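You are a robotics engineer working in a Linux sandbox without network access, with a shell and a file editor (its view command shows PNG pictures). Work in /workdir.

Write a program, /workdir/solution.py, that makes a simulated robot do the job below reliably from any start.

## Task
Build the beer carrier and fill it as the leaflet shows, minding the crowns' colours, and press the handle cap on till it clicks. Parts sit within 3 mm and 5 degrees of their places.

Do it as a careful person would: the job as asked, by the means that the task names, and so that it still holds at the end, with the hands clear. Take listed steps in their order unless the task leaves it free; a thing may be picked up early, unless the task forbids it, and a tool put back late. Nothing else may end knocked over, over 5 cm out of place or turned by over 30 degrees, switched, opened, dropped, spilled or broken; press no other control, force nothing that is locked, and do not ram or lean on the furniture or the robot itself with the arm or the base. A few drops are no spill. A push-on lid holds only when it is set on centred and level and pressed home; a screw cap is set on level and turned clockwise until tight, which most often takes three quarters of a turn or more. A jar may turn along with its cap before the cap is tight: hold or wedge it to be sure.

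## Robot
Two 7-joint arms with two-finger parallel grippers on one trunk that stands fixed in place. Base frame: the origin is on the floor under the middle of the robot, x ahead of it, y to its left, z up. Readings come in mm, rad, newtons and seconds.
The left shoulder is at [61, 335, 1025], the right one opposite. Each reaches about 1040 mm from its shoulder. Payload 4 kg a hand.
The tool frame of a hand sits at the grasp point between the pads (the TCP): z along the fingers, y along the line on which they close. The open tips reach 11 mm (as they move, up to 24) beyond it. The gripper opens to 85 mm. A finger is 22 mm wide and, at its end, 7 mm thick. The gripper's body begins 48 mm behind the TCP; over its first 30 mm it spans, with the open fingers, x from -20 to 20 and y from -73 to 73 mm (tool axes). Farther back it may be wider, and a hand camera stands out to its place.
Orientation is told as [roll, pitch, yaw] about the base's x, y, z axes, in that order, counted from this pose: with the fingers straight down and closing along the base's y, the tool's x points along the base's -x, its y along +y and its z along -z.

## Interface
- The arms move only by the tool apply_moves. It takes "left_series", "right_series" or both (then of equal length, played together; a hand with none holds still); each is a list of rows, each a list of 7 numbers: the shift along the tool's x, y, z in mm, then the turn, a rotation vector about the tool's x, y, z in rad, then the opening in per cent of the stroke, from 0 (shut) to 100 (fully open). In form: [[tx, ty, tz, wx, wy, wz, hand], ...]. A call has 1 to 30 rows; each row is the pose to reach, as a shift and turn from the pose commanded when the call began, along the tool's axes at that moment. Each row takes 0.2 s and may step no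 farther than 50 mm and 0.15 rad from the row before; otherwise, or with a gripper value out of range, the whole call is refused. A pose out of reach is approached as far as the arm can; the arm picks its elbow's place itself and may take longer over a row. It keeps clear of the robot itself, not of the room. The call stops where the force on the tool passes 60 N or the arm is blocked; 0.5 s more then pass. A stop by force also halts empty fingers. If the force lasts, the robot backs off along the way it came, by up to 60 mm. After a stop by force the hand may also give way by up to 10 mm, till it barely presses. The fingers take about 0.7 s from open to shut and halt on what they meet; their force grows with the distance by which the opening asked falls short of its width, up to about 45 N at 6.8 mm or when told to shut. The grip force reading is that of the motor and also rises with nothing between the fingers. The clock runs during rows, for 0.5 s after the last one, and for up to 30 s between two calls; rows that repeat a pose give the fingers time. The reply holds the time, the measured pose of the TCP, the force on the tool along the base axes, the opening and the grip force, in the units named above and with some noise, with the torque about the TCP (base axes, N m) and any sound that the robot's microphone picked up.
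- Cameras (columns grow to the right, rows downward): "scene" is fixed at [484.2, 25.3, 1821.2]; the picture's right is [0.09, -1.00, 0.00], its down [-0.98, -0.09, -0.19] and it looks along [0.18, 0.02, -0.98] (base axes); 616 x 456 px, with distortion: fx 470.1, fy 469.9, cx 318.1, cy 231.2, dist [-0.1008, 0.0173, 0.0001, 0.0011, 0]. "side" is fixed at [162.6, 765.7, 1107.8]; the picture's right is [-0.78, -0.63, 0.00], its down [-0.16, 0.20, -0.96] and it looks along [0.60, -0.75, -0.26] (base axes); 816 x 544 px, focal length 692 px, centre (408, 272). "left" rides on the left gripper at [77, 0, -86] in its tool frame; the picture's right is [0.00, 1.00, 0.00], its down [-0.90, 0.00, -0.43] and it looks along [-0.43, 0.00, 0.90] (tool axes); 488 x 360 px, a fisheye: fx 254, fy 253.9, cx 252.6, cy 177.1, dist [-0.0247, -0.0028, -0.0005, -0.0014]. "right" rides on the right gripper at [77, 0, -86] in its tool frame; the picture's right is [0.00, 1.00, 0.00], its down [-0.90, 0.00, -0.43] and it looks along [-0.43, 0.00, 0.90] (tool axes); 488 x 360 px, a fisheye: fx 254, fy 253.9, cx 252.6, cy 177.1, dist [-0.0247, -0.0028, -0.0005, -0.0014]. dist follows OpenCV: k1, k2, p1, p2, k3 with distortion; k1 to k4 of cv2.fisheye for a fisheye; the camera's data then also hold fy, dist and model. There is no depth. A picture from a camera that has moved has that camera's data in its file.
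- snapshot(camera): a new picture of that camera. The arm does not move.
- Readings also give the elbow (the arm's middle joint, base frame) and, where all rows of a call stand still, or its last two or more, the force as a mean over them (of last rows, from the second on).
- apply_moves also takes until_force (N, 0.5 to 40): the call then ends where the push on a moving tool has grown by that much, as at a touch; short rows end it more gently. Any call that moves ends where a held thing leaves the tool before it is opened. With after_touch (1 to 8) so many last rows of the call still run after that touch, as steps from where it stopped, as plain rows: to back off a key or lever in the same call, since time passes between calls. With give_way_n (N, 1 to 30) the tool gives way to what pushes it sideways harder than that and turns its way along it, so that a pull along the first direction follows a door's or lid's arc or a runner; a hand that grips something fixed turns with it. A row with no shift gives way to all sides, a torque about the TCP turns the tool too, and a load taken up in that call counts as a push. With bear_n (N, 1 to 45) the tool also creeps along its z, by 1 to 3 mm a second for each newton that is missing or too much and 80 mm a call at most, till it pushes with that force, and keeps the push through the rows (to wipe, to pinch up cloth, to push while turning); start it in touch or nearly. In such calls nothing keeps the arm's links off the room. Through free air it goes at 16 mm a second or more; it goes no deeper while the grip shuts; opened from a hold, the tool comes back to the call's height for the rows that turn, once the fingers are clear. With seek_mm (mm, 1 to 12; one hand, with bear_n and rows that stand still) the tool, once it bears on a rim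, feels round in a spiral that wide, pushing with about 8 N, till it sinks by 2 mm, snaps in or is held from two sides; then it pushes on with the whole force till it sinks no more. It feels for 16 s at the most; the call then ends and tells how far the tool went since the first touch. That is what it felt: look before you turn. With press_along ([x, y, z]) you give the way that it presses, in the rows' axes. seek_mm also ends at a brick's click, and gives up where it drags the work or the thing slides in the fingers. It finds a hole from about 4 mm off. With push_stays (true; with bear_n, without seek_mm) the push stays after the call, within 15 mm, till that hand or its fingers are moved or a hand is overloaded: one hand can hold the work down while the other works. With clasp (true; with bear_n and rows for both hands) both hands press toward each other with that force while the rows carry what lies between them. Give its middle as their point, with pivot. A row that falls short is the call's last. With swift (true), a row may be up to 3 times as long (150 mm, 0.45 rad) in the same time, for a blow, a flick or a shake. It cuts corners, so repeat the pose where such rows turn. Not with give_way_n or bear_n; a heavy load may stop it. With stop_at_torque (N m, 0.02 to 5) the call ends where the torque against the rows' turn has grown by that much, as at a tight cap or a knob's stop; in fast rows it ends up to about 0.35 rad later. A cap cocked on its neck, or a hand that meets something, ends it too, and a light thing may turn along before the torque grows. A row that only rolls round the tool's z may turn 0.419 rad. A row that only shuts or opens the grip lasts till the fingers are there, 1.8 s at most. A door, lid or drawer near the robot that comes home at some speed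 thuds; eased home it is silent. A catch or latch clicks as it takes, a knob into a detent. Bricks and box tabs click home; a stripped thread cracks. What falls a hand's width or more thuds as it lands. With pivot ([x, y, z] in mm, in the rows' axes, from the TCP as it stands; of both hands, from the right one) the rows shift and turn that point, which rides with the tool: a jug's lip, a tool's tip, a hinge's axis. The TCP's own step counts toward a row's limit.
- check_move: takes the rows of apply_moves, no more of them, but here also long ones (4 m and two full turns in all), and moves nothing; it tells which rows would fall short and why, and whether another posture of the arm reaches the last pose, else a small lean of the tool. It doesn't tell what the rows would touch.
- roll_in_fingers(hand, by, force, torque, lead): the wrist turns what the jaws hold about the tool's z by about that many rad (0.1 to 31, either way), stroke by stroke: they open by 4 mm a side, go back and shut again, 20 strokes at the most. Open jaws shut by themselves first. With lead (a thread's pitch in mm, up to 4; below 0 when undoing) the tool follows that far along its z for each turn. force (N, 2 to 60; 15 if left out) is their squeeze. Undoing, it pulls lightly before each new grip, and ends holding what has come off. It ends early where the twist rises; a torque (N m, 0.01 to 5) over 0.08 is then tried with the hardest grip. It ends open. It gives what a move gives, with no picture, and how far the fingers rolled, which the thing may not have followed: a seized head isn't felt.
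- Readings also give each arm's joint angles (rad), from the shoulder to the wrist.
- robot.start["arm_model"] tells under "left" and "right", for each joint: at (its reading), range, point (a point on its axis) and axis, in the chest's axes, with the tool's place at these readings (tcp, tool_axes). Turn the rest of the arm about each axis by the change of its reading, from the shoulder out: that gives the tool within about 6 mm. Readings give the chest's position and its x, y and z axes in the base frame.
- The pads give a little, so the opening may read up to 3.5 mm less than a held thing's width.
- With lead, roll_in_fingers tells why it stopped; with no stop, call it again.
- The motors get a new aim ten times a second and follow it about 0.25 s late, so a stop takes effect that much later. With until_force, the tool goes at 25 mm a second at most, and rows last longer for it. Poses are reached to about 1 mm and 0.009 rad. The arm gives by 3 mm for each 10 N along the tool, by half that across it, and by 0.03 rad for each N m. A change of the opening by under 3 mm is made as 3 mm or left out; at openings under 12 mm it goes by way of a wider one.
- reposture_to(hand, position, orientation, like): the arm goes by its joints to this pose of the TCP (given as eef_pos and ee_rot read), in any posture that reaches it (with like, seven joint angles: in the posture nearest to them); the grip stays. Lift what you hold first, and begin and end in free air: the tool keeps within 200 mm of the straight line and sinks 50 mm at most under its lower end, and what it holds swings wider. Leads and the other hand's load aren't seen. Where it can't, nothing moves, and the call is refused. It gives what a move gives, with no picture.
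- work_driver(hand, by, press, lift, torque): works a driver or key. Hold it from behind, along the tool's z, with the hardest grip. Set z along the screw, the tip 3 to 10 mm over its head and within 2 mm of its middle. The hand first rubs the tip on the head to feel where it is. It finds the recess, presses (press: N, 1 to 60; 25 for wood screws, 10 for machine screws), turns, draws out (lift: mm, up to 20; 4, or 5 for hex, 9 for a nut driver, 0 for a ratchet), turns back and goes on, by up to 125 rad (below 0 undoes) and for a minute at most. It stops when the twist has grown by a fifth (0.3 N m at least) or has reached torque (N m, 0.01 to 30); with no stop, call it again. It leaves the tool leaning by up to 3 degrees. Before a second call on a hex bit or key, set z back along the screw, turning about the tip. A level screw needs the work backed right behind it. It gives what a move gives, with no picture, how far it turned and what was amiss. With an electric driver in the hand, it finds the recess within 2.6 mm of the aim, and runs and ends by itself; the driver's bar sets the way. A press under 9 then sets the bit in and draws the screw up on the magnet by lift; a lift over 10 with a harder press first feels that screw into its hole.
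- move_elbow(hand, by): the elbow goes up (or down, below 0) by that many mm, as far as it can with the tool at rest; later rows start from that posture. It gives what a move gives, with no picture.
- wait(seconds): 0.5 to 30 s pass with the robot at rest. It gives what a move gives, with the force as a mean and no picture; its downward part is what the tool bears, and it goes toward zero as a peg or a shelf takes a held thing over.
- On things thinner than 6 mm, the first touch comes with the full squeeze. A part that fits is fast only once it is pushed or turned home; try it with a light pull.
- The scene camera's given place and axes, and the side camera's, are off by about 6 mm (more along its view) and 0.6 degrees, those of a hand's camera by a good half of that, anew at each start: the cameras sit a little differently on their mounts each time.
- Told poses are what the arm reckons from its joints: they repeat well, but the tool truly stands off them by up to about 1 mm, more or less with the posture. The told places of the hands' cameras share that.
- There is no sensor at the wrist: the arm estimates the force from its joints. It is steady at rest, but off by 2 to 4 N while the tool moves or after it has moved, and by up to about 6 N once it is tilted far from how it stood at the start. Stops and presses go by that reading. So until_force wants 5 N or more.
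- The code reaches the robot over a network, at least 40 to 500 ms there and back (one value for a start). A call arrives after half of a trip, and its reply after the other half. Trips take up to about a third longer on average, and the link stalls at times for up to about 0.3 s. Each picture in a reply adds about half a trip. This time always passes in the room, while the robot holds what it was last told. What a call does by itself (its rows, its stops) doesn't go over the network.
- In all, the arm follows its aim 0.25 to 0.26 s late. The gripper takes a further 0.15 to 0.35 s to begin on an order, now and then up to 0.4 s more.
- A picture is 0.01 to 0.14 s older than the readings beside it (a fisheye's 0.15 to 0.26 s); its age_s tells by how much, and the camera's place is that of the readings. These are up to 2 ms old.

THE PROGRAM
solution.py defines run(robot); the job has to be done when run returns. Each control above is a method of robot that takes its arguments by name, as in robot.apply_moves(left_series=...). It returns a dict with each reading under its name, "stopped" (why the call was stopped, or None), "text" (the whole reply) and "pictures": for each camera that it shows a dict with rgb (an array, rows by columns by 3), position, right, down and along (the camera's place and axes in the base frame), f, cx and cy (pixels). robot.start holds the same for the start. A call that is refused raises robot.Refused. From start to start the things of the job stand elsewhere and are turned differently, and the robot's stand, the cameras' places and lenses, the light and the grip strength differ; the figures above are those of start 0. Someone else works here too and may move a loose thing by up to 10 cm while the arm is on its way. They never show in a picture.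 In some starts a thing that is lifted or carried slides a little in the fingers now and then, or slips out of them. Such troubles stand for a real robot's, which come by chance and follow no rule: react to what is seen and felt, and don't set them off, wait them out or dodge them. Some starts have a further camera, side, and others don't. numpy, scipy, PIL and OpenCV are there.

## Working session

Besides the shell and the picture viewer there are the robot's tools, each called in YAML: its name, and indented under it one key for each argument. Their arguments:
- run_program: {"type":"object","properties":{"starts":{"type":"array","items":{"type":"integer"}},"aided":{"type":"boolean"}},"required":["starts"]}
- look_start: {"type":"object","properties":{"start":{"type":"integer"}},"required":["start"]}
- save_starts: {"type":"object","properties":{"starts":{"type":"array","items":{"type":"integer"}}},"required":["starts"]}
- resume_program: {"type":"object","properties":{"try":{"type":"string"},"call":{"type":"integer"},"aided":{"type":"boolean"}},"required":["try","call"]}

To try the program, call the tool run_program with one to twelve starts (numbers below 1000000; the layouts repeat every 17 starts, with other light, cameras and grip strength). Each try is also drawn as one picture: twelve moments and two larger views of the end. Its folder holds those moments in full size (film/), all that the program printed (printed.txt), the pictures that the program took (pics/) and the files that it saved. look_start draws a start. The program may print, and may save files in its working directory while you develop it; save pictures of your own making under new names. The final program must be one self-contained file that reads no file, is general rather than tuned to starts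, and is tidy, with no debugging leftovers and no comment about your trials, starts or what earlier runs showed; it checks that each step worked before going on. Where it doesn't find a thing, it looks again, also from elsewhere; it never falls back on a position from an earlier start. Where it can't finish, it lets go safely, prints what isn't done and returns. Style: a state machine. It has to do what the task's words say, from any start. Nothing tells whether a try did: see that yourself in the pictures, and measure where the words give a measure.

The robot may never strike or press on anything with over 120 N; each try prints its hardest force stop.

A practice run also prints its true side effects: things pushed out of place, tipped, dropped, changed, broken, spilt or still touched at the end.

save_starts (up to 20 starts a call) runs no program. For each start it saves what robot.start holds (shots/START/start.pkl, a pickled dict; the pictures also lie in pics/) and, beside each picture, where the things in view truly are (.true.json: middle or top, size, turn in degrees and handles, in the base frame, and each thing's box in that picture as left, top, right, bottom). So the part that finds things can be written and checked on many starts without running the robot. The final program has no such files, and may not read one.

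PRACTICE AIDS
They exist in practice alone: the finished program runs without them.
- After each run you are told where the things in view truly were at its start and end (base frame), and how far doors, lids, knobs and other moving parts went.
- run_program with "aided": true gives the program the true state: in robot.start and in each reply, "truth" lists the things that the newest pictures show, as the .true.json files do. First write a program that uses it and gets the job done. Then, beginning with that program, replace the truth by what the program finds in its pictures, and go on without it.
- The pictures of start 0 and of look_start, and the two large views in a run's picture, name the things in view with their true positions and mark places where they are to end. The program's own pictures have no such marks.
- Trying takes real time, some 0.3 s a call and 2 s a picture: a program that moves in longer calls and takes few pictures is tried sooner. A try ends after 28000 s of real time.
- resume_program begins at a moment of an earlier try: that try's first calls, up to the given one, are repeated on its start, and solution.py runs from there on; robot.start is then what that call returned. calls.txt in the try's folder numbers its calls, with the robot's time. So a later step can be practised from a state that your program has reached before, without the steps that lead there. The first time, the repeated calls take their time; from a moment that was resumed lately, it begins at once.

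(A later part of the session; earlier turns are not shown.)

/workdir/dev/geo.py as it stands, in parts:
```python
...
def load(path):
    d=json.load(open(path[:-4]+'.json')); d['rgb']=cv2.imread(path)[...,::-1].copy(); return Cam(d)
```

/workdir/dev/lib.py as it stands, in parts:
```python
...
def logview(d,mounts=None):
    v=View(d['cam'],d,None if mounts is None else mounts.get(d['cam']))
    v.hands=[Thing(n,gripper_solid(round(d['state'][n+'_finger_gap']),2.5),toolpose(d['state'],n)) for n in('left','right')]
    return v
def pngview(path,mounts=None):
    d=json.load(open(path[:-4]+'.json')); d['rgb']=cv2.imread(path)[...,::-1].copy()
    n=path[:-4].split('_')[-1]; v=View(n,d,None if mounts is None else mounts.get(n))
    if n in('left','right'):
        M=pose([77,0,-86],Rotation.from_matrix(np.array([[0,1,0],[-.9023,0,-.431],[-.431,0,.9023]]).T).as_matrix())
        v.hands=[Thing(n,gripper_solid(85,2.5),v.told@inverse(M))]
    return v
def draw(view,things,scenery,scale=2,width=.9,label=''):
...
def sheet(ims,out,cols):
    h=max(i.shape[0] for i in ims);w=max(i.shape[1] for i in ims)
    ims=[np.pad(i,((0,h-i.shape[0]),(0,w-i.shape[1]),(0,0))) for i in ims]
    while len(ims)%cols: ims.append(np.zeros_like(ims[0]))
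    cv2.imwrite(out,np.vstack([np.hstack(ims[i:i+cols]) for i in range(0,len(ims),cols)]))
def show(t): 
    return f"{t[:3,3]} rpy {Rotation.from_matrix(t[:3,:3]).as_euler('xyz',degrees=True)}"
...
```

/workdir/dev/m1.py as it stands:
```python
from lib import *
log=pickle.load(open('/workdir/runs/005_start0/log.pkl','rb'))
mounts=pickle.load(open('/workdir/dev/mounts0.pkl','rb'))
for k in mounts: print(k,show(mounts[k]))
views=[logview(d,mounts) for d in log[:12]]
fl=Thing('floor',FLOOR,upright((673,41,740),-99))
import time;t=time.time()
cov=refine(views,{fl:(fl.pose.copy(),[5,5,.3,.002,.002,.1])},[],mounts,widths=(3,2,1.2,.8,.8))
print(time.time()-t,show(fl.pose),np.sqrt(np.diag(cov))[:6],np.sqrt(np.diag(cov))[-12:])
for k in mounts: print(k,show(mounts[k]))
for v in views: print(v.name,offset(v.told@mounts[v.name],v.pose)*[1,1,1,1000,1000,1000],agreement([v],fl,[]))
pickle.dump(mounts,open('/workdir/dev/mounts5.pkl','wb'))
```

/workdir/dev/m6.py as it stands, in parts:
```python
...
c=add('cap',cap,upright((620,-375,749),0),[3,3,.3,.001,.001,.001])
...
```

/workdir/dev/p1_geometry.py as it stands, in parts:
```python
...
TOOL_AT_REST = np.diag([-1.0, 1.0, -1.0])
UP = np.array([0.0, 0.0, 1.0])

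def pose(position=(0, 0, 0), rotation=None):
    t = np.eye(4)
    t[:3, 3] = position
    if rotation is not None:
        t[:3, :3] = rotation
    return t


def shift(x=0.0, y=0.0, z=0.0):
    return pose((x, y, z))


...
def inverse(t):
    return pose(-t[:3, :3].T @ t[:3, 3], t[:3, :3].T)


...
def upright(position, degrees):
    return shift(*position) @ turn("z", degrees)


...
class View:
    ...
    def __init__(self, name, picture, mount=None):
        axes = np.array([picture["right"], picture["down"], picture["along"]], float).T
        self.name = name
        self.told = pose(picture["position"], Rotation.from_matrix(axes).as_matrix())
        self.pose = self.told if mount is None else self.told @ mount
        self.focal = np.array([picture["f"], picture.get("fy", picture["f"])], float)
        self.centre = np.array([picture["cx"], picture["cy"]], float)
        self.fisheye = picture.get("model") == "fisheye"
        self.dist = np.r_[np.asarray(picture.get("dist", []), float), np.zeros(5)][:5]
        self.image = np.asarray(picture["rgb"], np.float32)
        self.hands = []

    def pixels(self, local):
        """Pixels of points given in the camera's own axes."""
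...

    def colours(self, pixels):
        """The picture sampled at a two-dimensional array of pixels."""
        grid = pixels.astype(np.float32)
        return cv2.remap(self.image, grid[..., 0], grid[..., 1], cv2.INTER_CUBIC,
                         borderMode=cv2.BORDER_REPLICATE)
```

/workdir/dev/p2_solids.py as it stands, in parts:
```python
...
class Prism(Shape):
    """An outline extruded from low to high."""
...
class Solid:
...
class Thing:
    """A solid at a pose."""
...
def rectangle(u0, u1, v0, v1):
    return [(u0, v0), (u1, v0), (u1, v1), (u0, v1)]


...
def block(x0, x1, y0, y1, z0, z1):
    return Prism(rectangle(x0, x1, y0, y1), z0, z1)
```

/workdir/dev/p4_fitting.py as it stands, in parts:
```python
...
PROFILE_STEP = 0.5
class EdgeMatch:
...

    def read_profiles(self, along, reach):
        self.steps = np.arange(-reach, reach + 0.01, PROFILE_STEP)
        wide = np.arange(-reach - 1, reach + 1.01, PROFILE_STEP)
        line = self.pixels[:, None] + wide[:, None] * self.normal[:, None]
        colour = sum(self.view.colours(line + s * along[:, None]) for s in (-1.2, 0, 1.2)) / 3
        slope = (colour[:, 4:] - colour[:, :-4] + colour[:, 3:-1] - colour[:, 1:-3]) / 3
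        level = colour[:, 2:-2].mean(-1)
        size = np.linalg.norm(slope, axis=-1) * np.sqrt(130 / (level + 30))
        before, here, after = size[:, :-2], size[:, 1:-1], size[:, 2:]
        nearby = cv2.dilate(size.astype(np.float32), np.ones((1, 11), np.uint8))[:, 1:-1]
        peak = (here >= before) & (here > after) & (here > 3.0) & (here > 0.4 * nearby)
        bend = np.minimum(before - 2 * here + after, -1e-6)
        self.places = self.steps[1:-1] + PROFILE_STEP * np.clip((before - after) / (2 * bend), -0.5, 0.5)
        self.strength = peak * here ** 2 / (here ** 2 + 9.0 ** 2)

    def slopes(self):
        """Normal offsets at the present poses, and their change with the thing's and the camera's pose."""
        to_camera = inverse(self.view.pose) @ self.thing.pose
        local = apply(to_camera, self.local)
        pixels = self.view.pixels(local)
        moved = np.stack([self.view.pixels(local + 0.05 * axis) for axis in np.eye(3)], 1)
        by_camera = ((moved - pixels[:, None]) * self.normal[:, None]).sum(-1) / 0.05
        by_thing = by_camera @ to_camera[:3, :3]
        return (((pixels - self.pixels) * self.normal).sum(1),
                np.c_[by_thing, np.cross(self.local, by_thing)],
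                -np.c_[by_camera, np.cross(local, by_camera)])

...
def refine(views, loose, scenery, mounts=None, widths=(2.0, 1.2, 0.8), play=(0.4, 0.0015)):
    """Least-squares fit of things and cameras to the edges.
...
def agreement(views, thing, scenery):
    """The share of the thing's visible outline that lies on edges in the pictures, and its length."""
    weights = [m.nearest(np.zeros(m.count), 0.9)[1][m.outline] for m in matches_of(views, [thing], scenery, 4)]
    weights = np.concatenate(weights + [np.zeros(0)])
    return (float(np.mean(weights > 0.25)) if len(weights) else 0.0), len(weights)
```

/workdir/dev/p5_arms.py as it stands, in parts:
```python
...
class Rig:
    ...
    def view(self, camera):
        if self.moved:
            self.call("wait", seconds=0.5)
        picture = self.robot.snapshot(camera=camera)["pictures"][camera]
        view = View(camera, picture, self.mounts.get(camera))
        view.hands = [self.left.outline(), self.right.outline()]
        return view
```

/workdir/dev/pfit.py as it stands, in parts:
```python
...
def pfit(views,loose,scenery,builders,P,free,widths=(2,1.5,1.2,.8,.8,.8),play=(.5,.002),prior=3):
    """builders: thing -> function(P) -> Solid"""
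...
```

View /workdir/v/a.png

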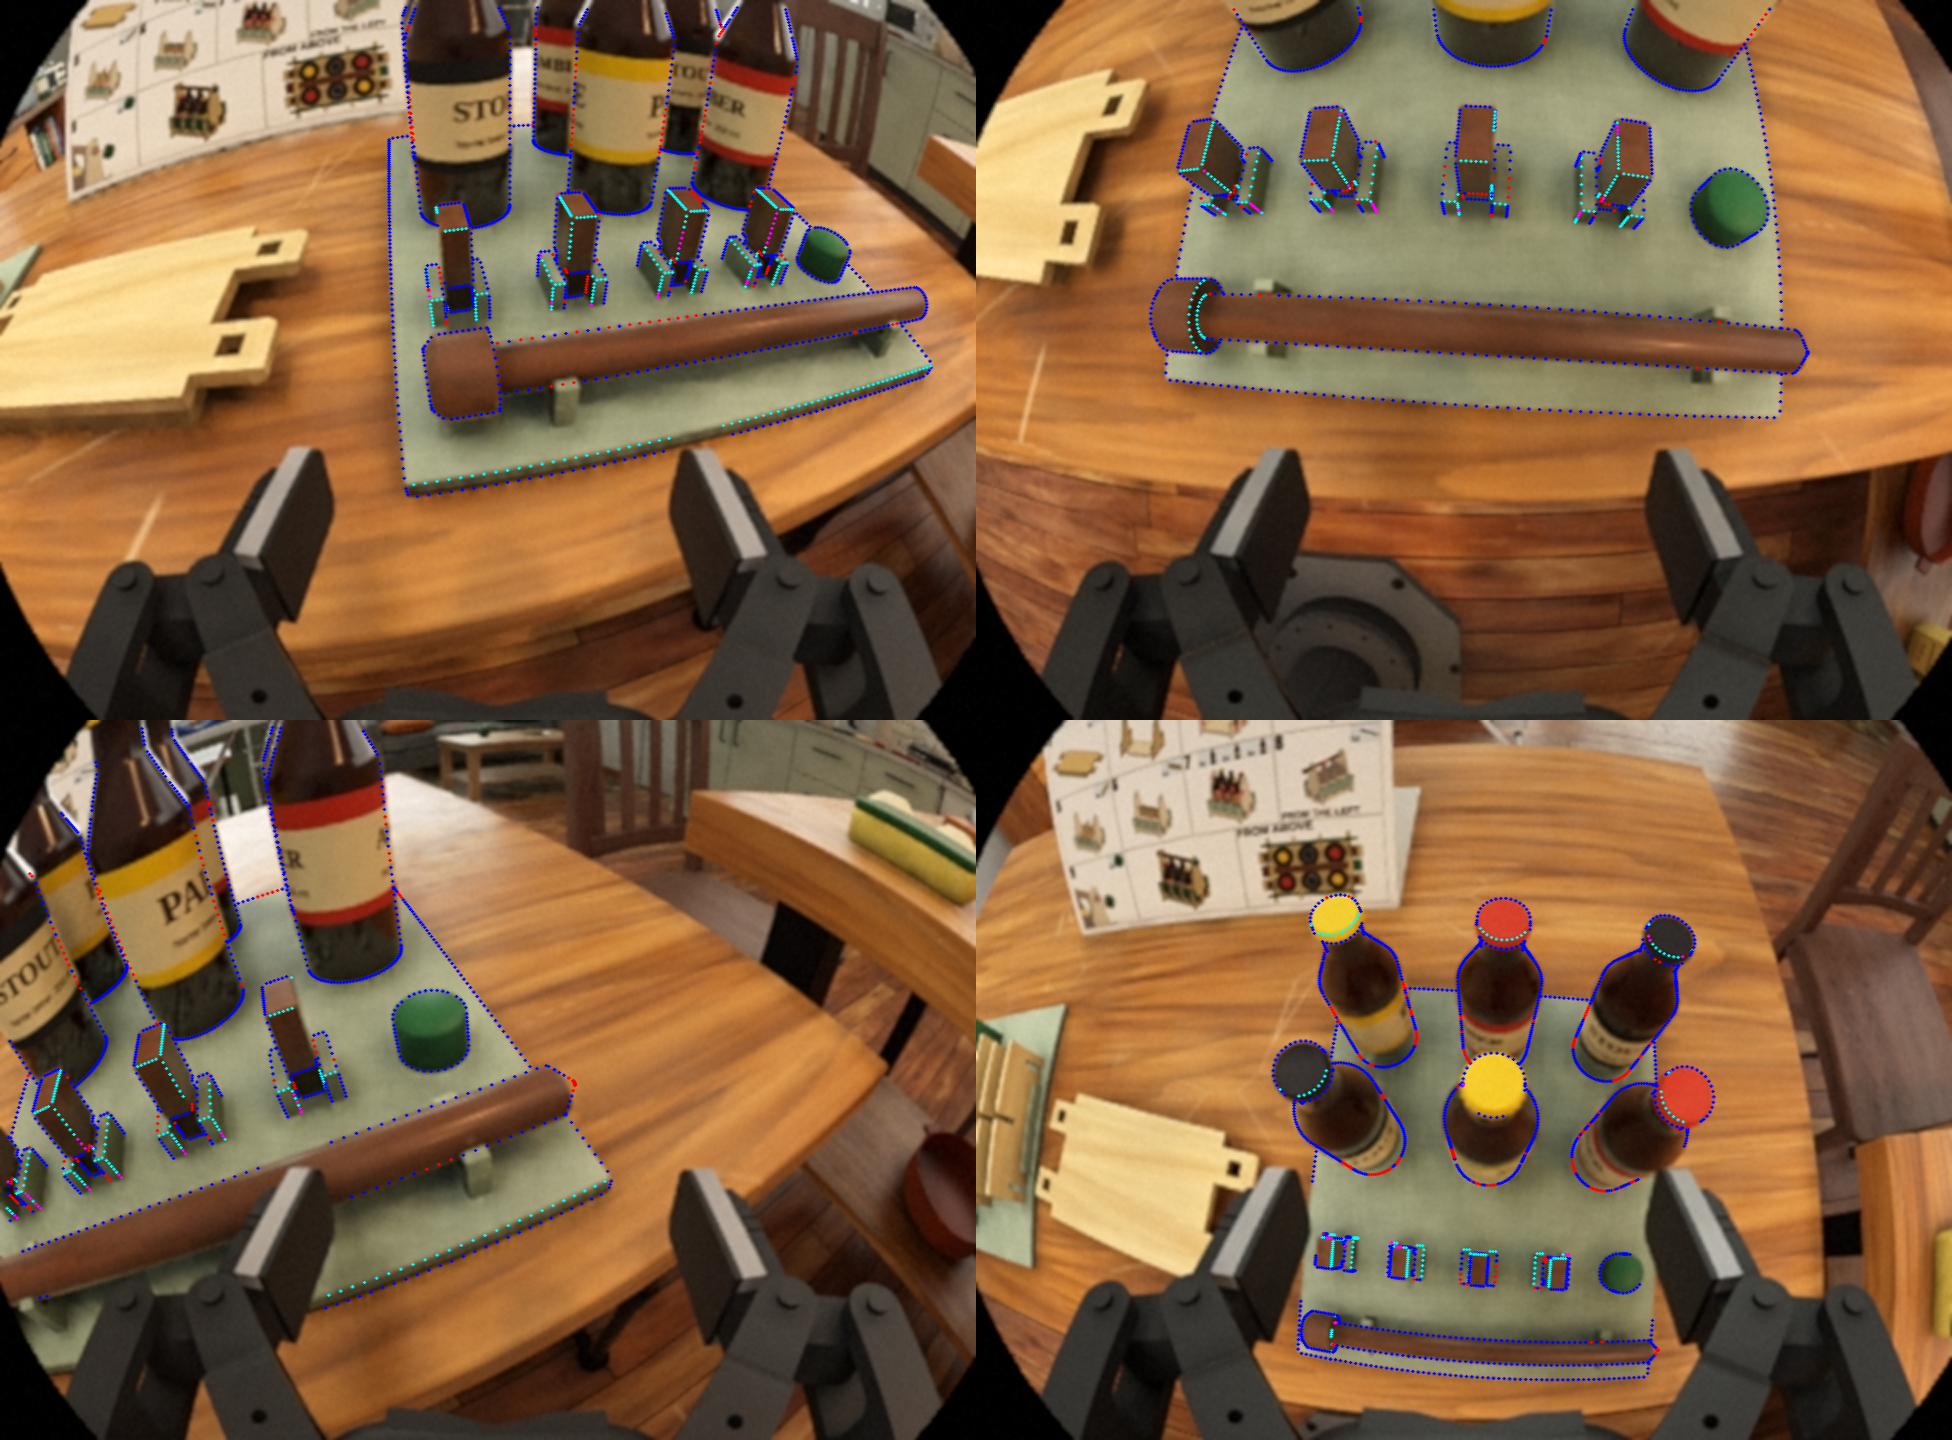

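View /workdir/v/b.png

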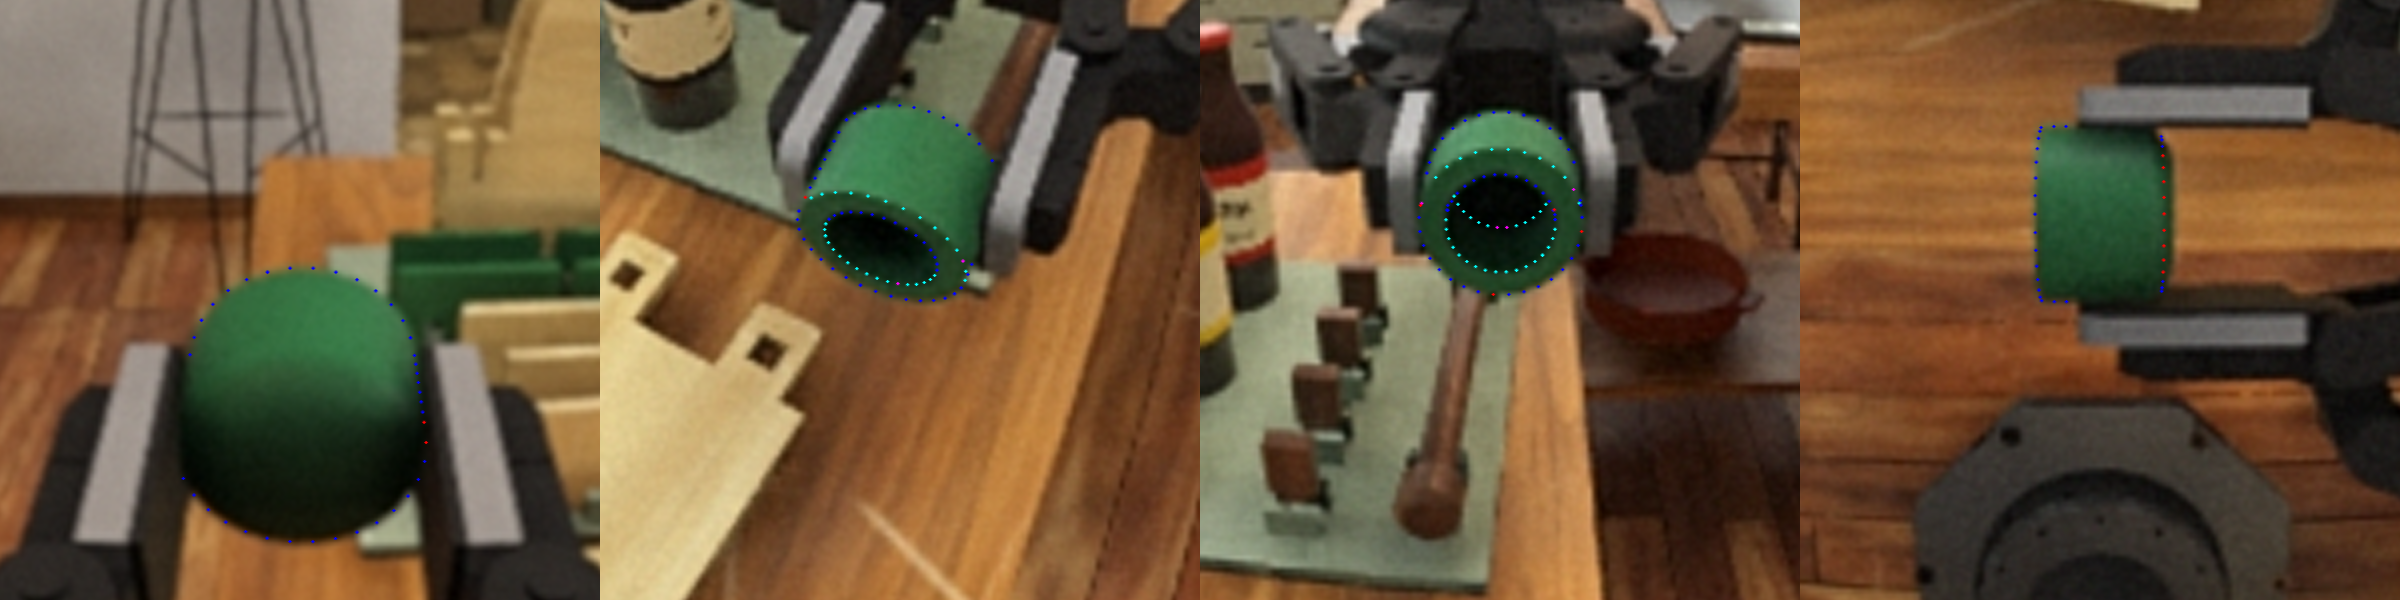

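```bash
cd /workdir/dev; python3 - <<'E'
s=open('p4_fitting.py').read()
a=s.index('    def read_profiles'); b=s.index('    def slopes')
new='''    def read_profiles(self, along, reach):
        """Edges are placed in linear light, where blur does not shift them, and rated as they look."""
        self.steps = np.arange(-reach, reach + 0.01, PROFILE_STEP)
        wide = np.arange(-reach - 1, reach + 1.01, PROFILE_STEP)
        line = self.pixels[:, None] + wide[:, None] * self.normal[:, None]
        light = np.maximum(sum(self.view.light(line + s * along[:, None]) for s in (-1.2, 0, 1.2)) / 3, 0)
        colour = 255 * light ** (1 / GAMMA)
        size, look = (np.linalg.norm(c[:, 4:] - c[:, :-4] + c[:, 3:-1] - c[:, 1:-3], axis=-1) / 3 for c in (light, colour))
        look = look * np.sqrt(130 / (colour[:, 2:-2].mean(-1) + 30))
        nearby = cv2.dilate(look.astype(np.float32), np.ones((1, 11), np.uint8))[:, 1:-1]
        before, here, after, look = size[:, :-2], size[:, 1:-1], size[:, 2:], look[:, 1:-1]
        peak = (here >= before) & (here > after) & (look > 3.0) & (look > 0.4 * nearby)
        bend = np.minimum(before - 2 * here + after, -1e-9)
        self.places = self.steps[1:-1] + PROFILE_STEP * np.clip((before - after) / (2 * bend), -0.5, 0.5)
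        self.strength = peak * look ** 2 / (look ** 2 + 9.0 ** 2)

'''
open('p4_fitting.py','w').write(s[:a]+new+s[b:])
s=open('p1_geometry.py').read()
s=s.replace('''        self.hands = []
''','''        self.linear = (self.image / 255) ** GAMMA
        self.hands = []
''').replace('''    def colours(self, pixels):
        """The picture sampled at a two-dimensional array of pixels."""
        grid = pixels.astype(np.float32)
        return cv2.remap(self.image, grid[..., 0], grid[..., 1], cv2.INTER_CUBIC,
                         borderMode=cv2.BORDER_REPLICATE)''','''    def light(self, pixels):
        """The picture in linear light, sampled at a two-dimensional array of pixels."""
        grid = pixels.astype(np.float32)
        return cv2.remap(self.linear, grid[..., 0], grid[..., 1], cv2.INTER_CUBIC, borderMode=cv2.BORDER_REPLICATE)

    def colours(self, pixels):
        return 255 * np.maximum(self.light(pixels), 0) ** (1 / GAMMA)''').replace("UP = np.array","GAMMA = float(os.environ.get('G',2.2))\nUP = np.array")
open('p1_geometry.py','w').write(s)
E
for g in 1 2.2 3; do G=$g python3 m1.py | sed -n 3,5p; G=$g python3 m6.py | grep -E "±"; done
```

```text
0.5502781867980957 [672.62  40.27 740.11] rpy [ -0.29  -0.05 -98.74] [0.17 0.19 0.24 0.   0.   0.  ] [0.32 0.3  0.3  0.   0.   0.   0.31 0.28 0.3  0.   0.   0.  ]
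left [ 3.33  0.37 -1.03] rpy [-0.02 -0.17  0.18]
right [ 1.79 -2.68  4.43] rpy [-0.26 -0.13  0.03]
pw=21.18±0.07  pt=11.56±0.04  pz=17.52±0.16  ph=45.06±0.15  sw=12.12±0.21  hr=8.70±0.03  Hr=14.48±0.06  Hl=22.05±0.13  Hc=3.98±0.20  hl=233.68±0.28  tc=7.48±0.25  cr=14.82±0.06  ch=20.43±0.50  cc=2.54±0.58  br=26.69±0.04  b1=103.43±0.29  b2=121.08±2.74  r2=19.37±1.11  b3=139.91±0.66  nr=12.10±0.19  nr2=12.30±0.49  c0=160.32±0.35  c1=168.00±0.27  kr=14.31±0.07  ml=311.15±0.44  mw=270.76±0.26  mh=8.93±0.13  hx=-68.30±0.19  hlen=25.31±0.09  hh=15.91±0.11  hi=6.61±0.04  ho=12.37±0.04  y0=105.47±0.12  dy=52.24±0.05
cr=14.80±0.08  ch=21.57±0.21  cc=3.29±0.29  cb=9.99±0.08
0.559973955154419 [672.56  40.26 740.06] rpy [ -0.39  -0.04 -98.75] [0.17 0.19 0.24 0.   0.   0.  ] [0.32 0.3  0.3  0.   0.   0.   0.31 0.28 0.3  0.   0.   0.  ]
left [ 3.32  0.4  -1.3 ] rpy [-0.03 -0.17  0.19]
right [ 1.81 -2.53  4.01] rpy [-0.24 -0.12  0.05]
pw=21.43±0.07  pt=11.78±0.04  pz=18.13±0.15  ph=45.46±0.14  sw=12.49±0.20  hr=8.89±0.03  Hr=14.80±0.06  Hl=22.16±0.13  Hc=4.15±0.20  hl=233.79±0.28  tc=7.19±0.25  cr=15.15±0.06  ch=21.29±0.50  cc=3.07±0.57  br=27.27±0.04  b1=102.84±0.30  b2=121.84±2.42  r2=19.82±0.95  b3=139.55±0.64  nr=12.73±0.17  nr2=12.87±0.38  c0=160.81±0.35  c1=168.50±0.27  kr=14.30±0.07  ml=310.83±0.45  mw=270.44±0.27  mh=6.31±0.14  hx=-68.37±0.20  hlen=25.55±0.09  hh=16.22±0.11  hi=6.93±0.04  ho=12.45±0.04  y0=105.52±0.12  dy=52.25±0.05
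cr=14.90±0.08  ch=22.14±0.21  cc=3.60±0.28  cb=10.25±0.08
0.5917496681213379 [672.54  40.25 740.05] rpy [ -0.39  -0.05 -98.71] [0.17 0.19 0.24 0.   0.   0.  ] [0.32 0.3  0.3  0.   0.   0.   0.32 0.28 0.3  0.   0.   0.  ]
left [ 3.33  0.5  -1.54] rpy [-0.01 -0.17  0.15]
right [ 1.81 -2.45  3.65] rpy [-0.23 -0.12  0.01]
pw=21.41±0.07  pt=11.89±0.04  pz=18.55±0.16  ph=45.72±0.14  sw=12.31±0.20  hr=8.97±0.03  Hr=14.98±0.06  Hl=22.03±0.13  Hc=4.23±0.20  hl=233.29±0.28  tc=7.07±0.24  cr=15.26±0.06  ch=21.73±0.50  cc=3.26±0.57  br=27.28±0.04  b1=103.41±0.31  b2=121.88±2.42  r2=20.38±0.95  b3=140.57±0.53  nr=12.51±0.12  nr2=14.26±0.15  c0=161.59±0.33  c1=169.11±0.28  kr=14.24±0.07  ml=309.49±0.44  mw=269.28±0.26  mh=10.20±0.13  hx=-67.90±0.20  hlen=25.59±0.09  hh=16.01±0.11  hi=7.04±0.04  ho=12.48±0.04  y0=105.29±0.12  dy=52.12±0.05
cr=14.99±0.08  ch=22.42±0.21  cc=3.79±0.28  cb=10.37±0.08
```

```bash
cd /workdir/dev; sed -i "s/GAMMA = float(os.environ.get('G',2.2))/GAMMA = 2.2/" p1_geometry.py; cat > m7.py <<'E'
from pfit import *
log=pickle.load(open('/workdir/runs/005_start0/log.pkl','rb'))
mounts=pickle.load(open('/workdir/dev/mounts5.pkl','rb'))
P=dict(L=96,W=63,H=24,z0=15,ty=36,tw=15,tip=132,cx=3,cy=2,h0=105.4,h1=118.4,hw=6.5)
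def floor(P):
    t=[Prism([(e*x,s*P['ty']+y) for x,y in((P['L'],-P['tw']),(P['tip']-P['cx'],-P['tw']),(P['tip'],P['cy']-P['tw']),(P['tip'],P['tw']-P['cy']),(P['tip']-P['cx'],P['tw']),(P['L'],P['tw']))],P['z0'],P['H'],holes=[rectangle(e*P['h0'],e*P['h1'],s*P['ty']-P['hw'],s*P['ty']+P['hw'])]) for e in(1,-1) for s in(1,-1)]
    return Solid([block(-P['L'],P['L'],-P['W'],P['W'],0,P['H'])]+t)
views=[logview(log[i],mounts) for i in list(range(12))+[14,20,21]]
fl=Thing('floor',floor(P),upright((672.6,40.3,740),-98.75))
pfit(views,{fl:(fl.pose.copy(),[5,5,.3,.002,.002,.1])},[],{fl:floor},P,list(P))
print(show(fl.pose))
ims=[draw(views[i],[fl],[],3) for i in(5,1,14,3)]
sheet([i[100:800,150:1300] for i in ims],'../v/a.png',2)
E
python3 m7.py; cd ..; python3 - <<'E'
import cv2,numpy as np,pickle
l5=pickle.load(open('runs/005_start0/log.pkl','rb'));l3=pickle.load(open('runs/003_start0/log.pkl','rb'))
ims=[cv2.imread(f'runs/002_start0/pics/{i:03d}_left.png') for i in(23,26,30,33,35,38)]+[l5[2]['rgb'][...,::-1],l5[7]['rgb'][...,::-1],l5[11]['rgb'][...,::-1]]
ims=[cv2.resize(i,None,fx=1.3,fy=1.3,interpolation=cv2.INTER_CUBIC) for i in ims]
cv2.imwrite('v/b.png',np.vstack([np.hstack(ims[i:i+3]) for i in(0,3,6)]))
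E
```

```text
L=96.50±0.11  W=62.68±0.07  H=24.74±0.20  z0=16.17±0.22  ty=35.91±0.04  tw=14.83±0.03  tip=130.88±0.15  cx=3.15±0.21  cy=1.91±0.13  h0=106.06±0.12  h1=119.02±0.13  hw=6.58±0.03
[672.56  40.18 739.69] rpy [  0.05  -0.05 -98.71]
```

View /workdir/v/a.png

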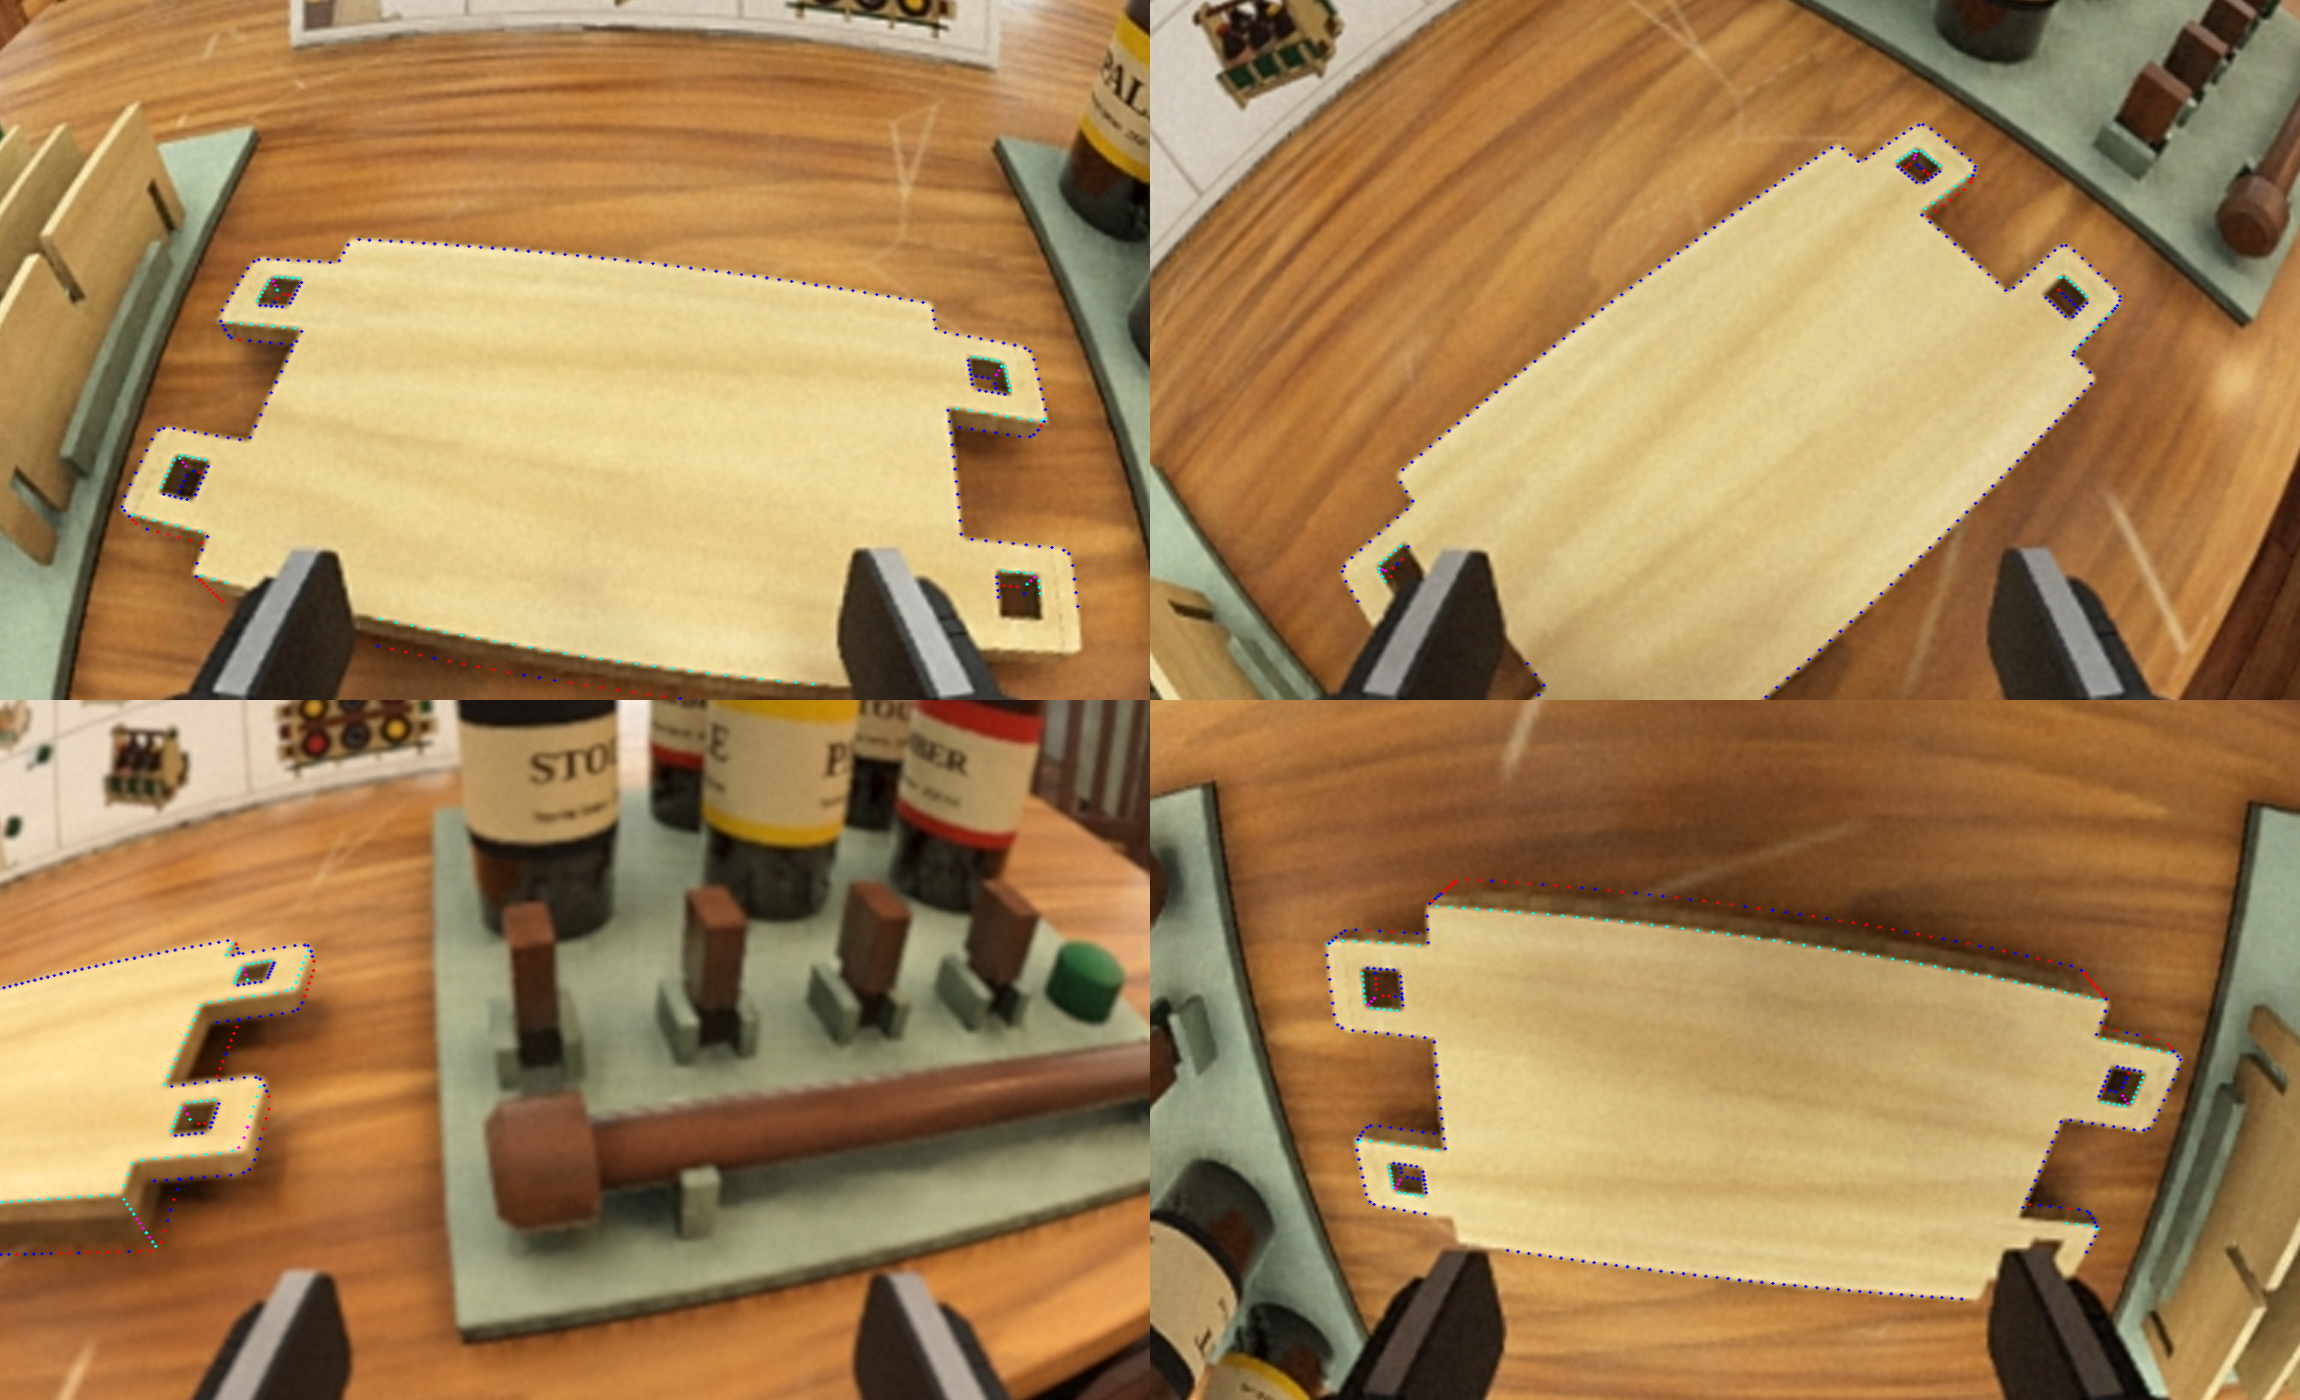

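View /workdir/v/b.png

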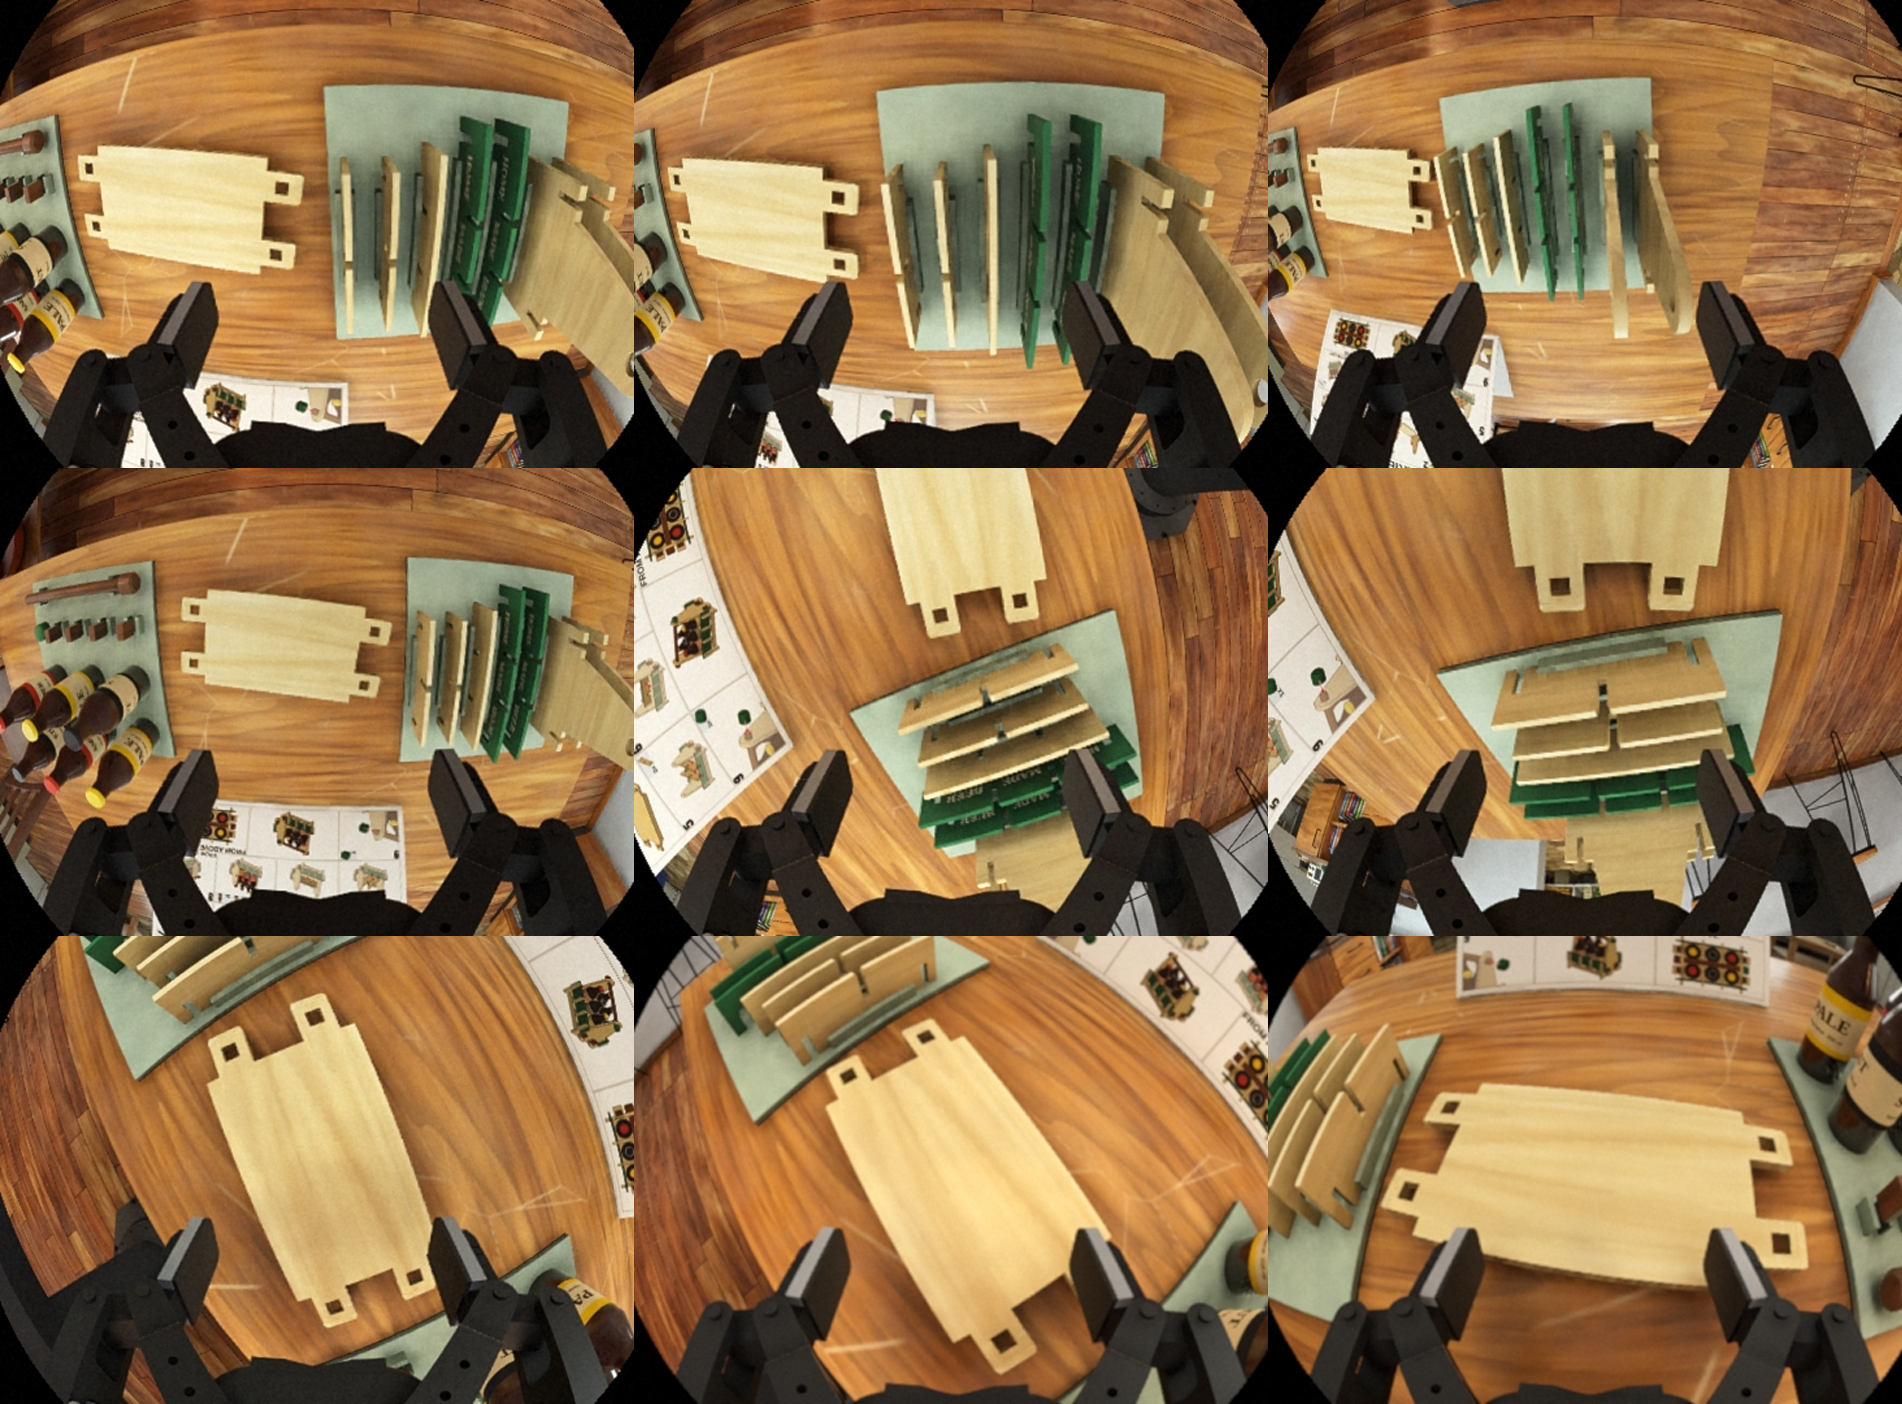

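```bash
cd /workdir/dev; cat > m8.py <<'E'
from pfit import *
log=pickle.load(open('/workdir/runs/005_start0/log.pkl','rb'))
mounts=pickle.load(open('/workdir/dev/mounts5.pkl','rb'))
P=dict(rb=101,rbw=10,rt=33,rtw=7,cb=67.3,cbw=7,ctw=7,lb=33,lbw=7,rl=244,cl=164,ll=191,dz=30,rkl=300,rkw=270,hh=16,hl=100,hlr=140,hlp=120,hi=3.8,ho=9.5)
def board(L,below,wb,above,wa,dz):
    o=[(-L/2,0)]
    for x in below: o+=[(x-wb/2,0),(x-wb/2,dz),(x+wb/2,dz),(x+wb/2,0)]
    o+=[(L/2,0),(L/2,60)]
    for x in above[::-1]: o+=[(x+wa/2,60),(x+wa/2,dz),(x-wa/2,dz),(x-wa/2,60)]
    return Solid([Prism(o+[(-L/2,60)],-3,3,ALONG_Y)],3)
rail=lambda P:board(P['rl'],(-P['rb'],P['rb']),P['rbw'],(-P['rt'],P['rt']),P['rtw'],P['dz'])
cross=lambda P:board(P['cl'],(-P['cb'],P['cb']),P['cbw'],(0,),P['ctw'],P['dz'])
long_=lambda P:board(P['ll'],(-P['lb'],P['lb']),P['lbw'],(),7,P['dz'])
ys=[119,77,35,-4,-43,-82,-121]
def rack(P):
    s=[block(-P['rkl']/2,P['rkl']/2,-P['rkw']/2,P['rkw']/2,0,9)]
    for i,y in enumerate(ys):
        t=1.5 if i<2 else 0; l=P['hlp'] if i<2 else P['hlr'] if i<4 else P['hl']
        s+=[block(-l/2,l/2,y+k*(P['hi']+t),y+k*(P['ho']+t),9,9+P['hh']) for k in(1,-1)]
    return Solid(s)
def panel(P): return PANEL
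R=upright((705,340,740),2.7)
B={};loose={}
def add(n,b,T,sp): t=Thing(n,b(P),T); B[t]=b; loose[t]=(T.copy(),sp); return t
rk=add('rack',rack,R,[3,3,.3,.001,.001,.02])
for y,b in zip(ys,[panel,panel,rail,rail,long_,cross,cross]): add(b.__name__,b,R@shift(0,y,9),[2,1,.3,.01,.001,.01])
PP='../runs/002_start0/pics/'
views=[pngview(PP+f'{i:03d}_left.png',mounts) for i in(23,26,30,33,35,38)]+[logview(log[i],mounts) for i in(2,5,7,8,11)]
sc=list(loose)
refine(views,loose,sc,widths=(3,2))
pfit(views,loose,sc,B,P,list(P),widths=(2.5,2,1.5,1.2,1,.8,.8),prior=8)
for t in sc: print(t.name,show(inverse(rk.pose)@t.pose),agreement(views,t,sc))
print(show(rk.pose))
sheet([draw(views[i],sc,sc,3)[a:a+620,b:b+900] for i,a,b in((0,150,560),(1,150,450),(4,300,400),(8,0,100))],'../v/a.png',2)
ims=[]
for s in range(16): ims.append(cv2.imread(f'../shots/{s+1}/pics/000_{"right" if s%2 else "left"}.png'))
sheet(ims,'../v/b.png',4)
E
python3 m8.py
```

```text
rb=101.49±0.11  rbw=10.39±0.20  rt=33.06±0.07  rtw=8.27±0.12  cb=67.03±0.07  cbw=7.46±0.12  ctw=8.11±0.13  lb=33.28±0.20  lbw=7.42±0.40  rl=244.00±0.17  cl=163.76±0.12  ll=190.70±0.19  dz=30.05±0.10  rkl=299.63±0.17  rkw=270.66±0.15  hh=13.89±0.12  hl=99.87±0.18  hlr=135.04±0.57  hlp=125.59±0.74  hi=3.25±0.07  ho=8.73±0.05
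rack [0. 0. 0.] rpy [0. 0. 0.] (0.9165743816906607, 2709)
panel [ -0.23 119.43  10.99] rpy [ 0.    0.01 -0.08] (0.8789346246973365, 413)
panel [-0.31 77.16 11.  ] rpy [-0.04  0.02  0.02] (0.9207920792079208, 606)
<lambda> [-0.33 35.25 10.2 ] rpy [ 0.02  0.02 -0.05] (0.9750367107195301, 681)
<lambda> [-0.32 -3.69 10.04] rpy [ 0.15 -0.01 -0.06] (0.9541463414634146, 1025)
<lambda> [ -0.35 -42.76   9.91] rpy [ 0.16  0.01 -0.02] (0.9273399014778325, 812)
<lambda> [ -0.34 -81.9    9.87] rpy [ 0.04 -0.03 -0.05] (0.9211663066954644, 926)
<lambda> [  -0.37 -120.66    9.78] rpy [ 0.26 -0.01 -0.01] (0.9639455782312926, 1470)
[705.29 339.69 738.86] rpy [-0.16  0.    2.57]
```

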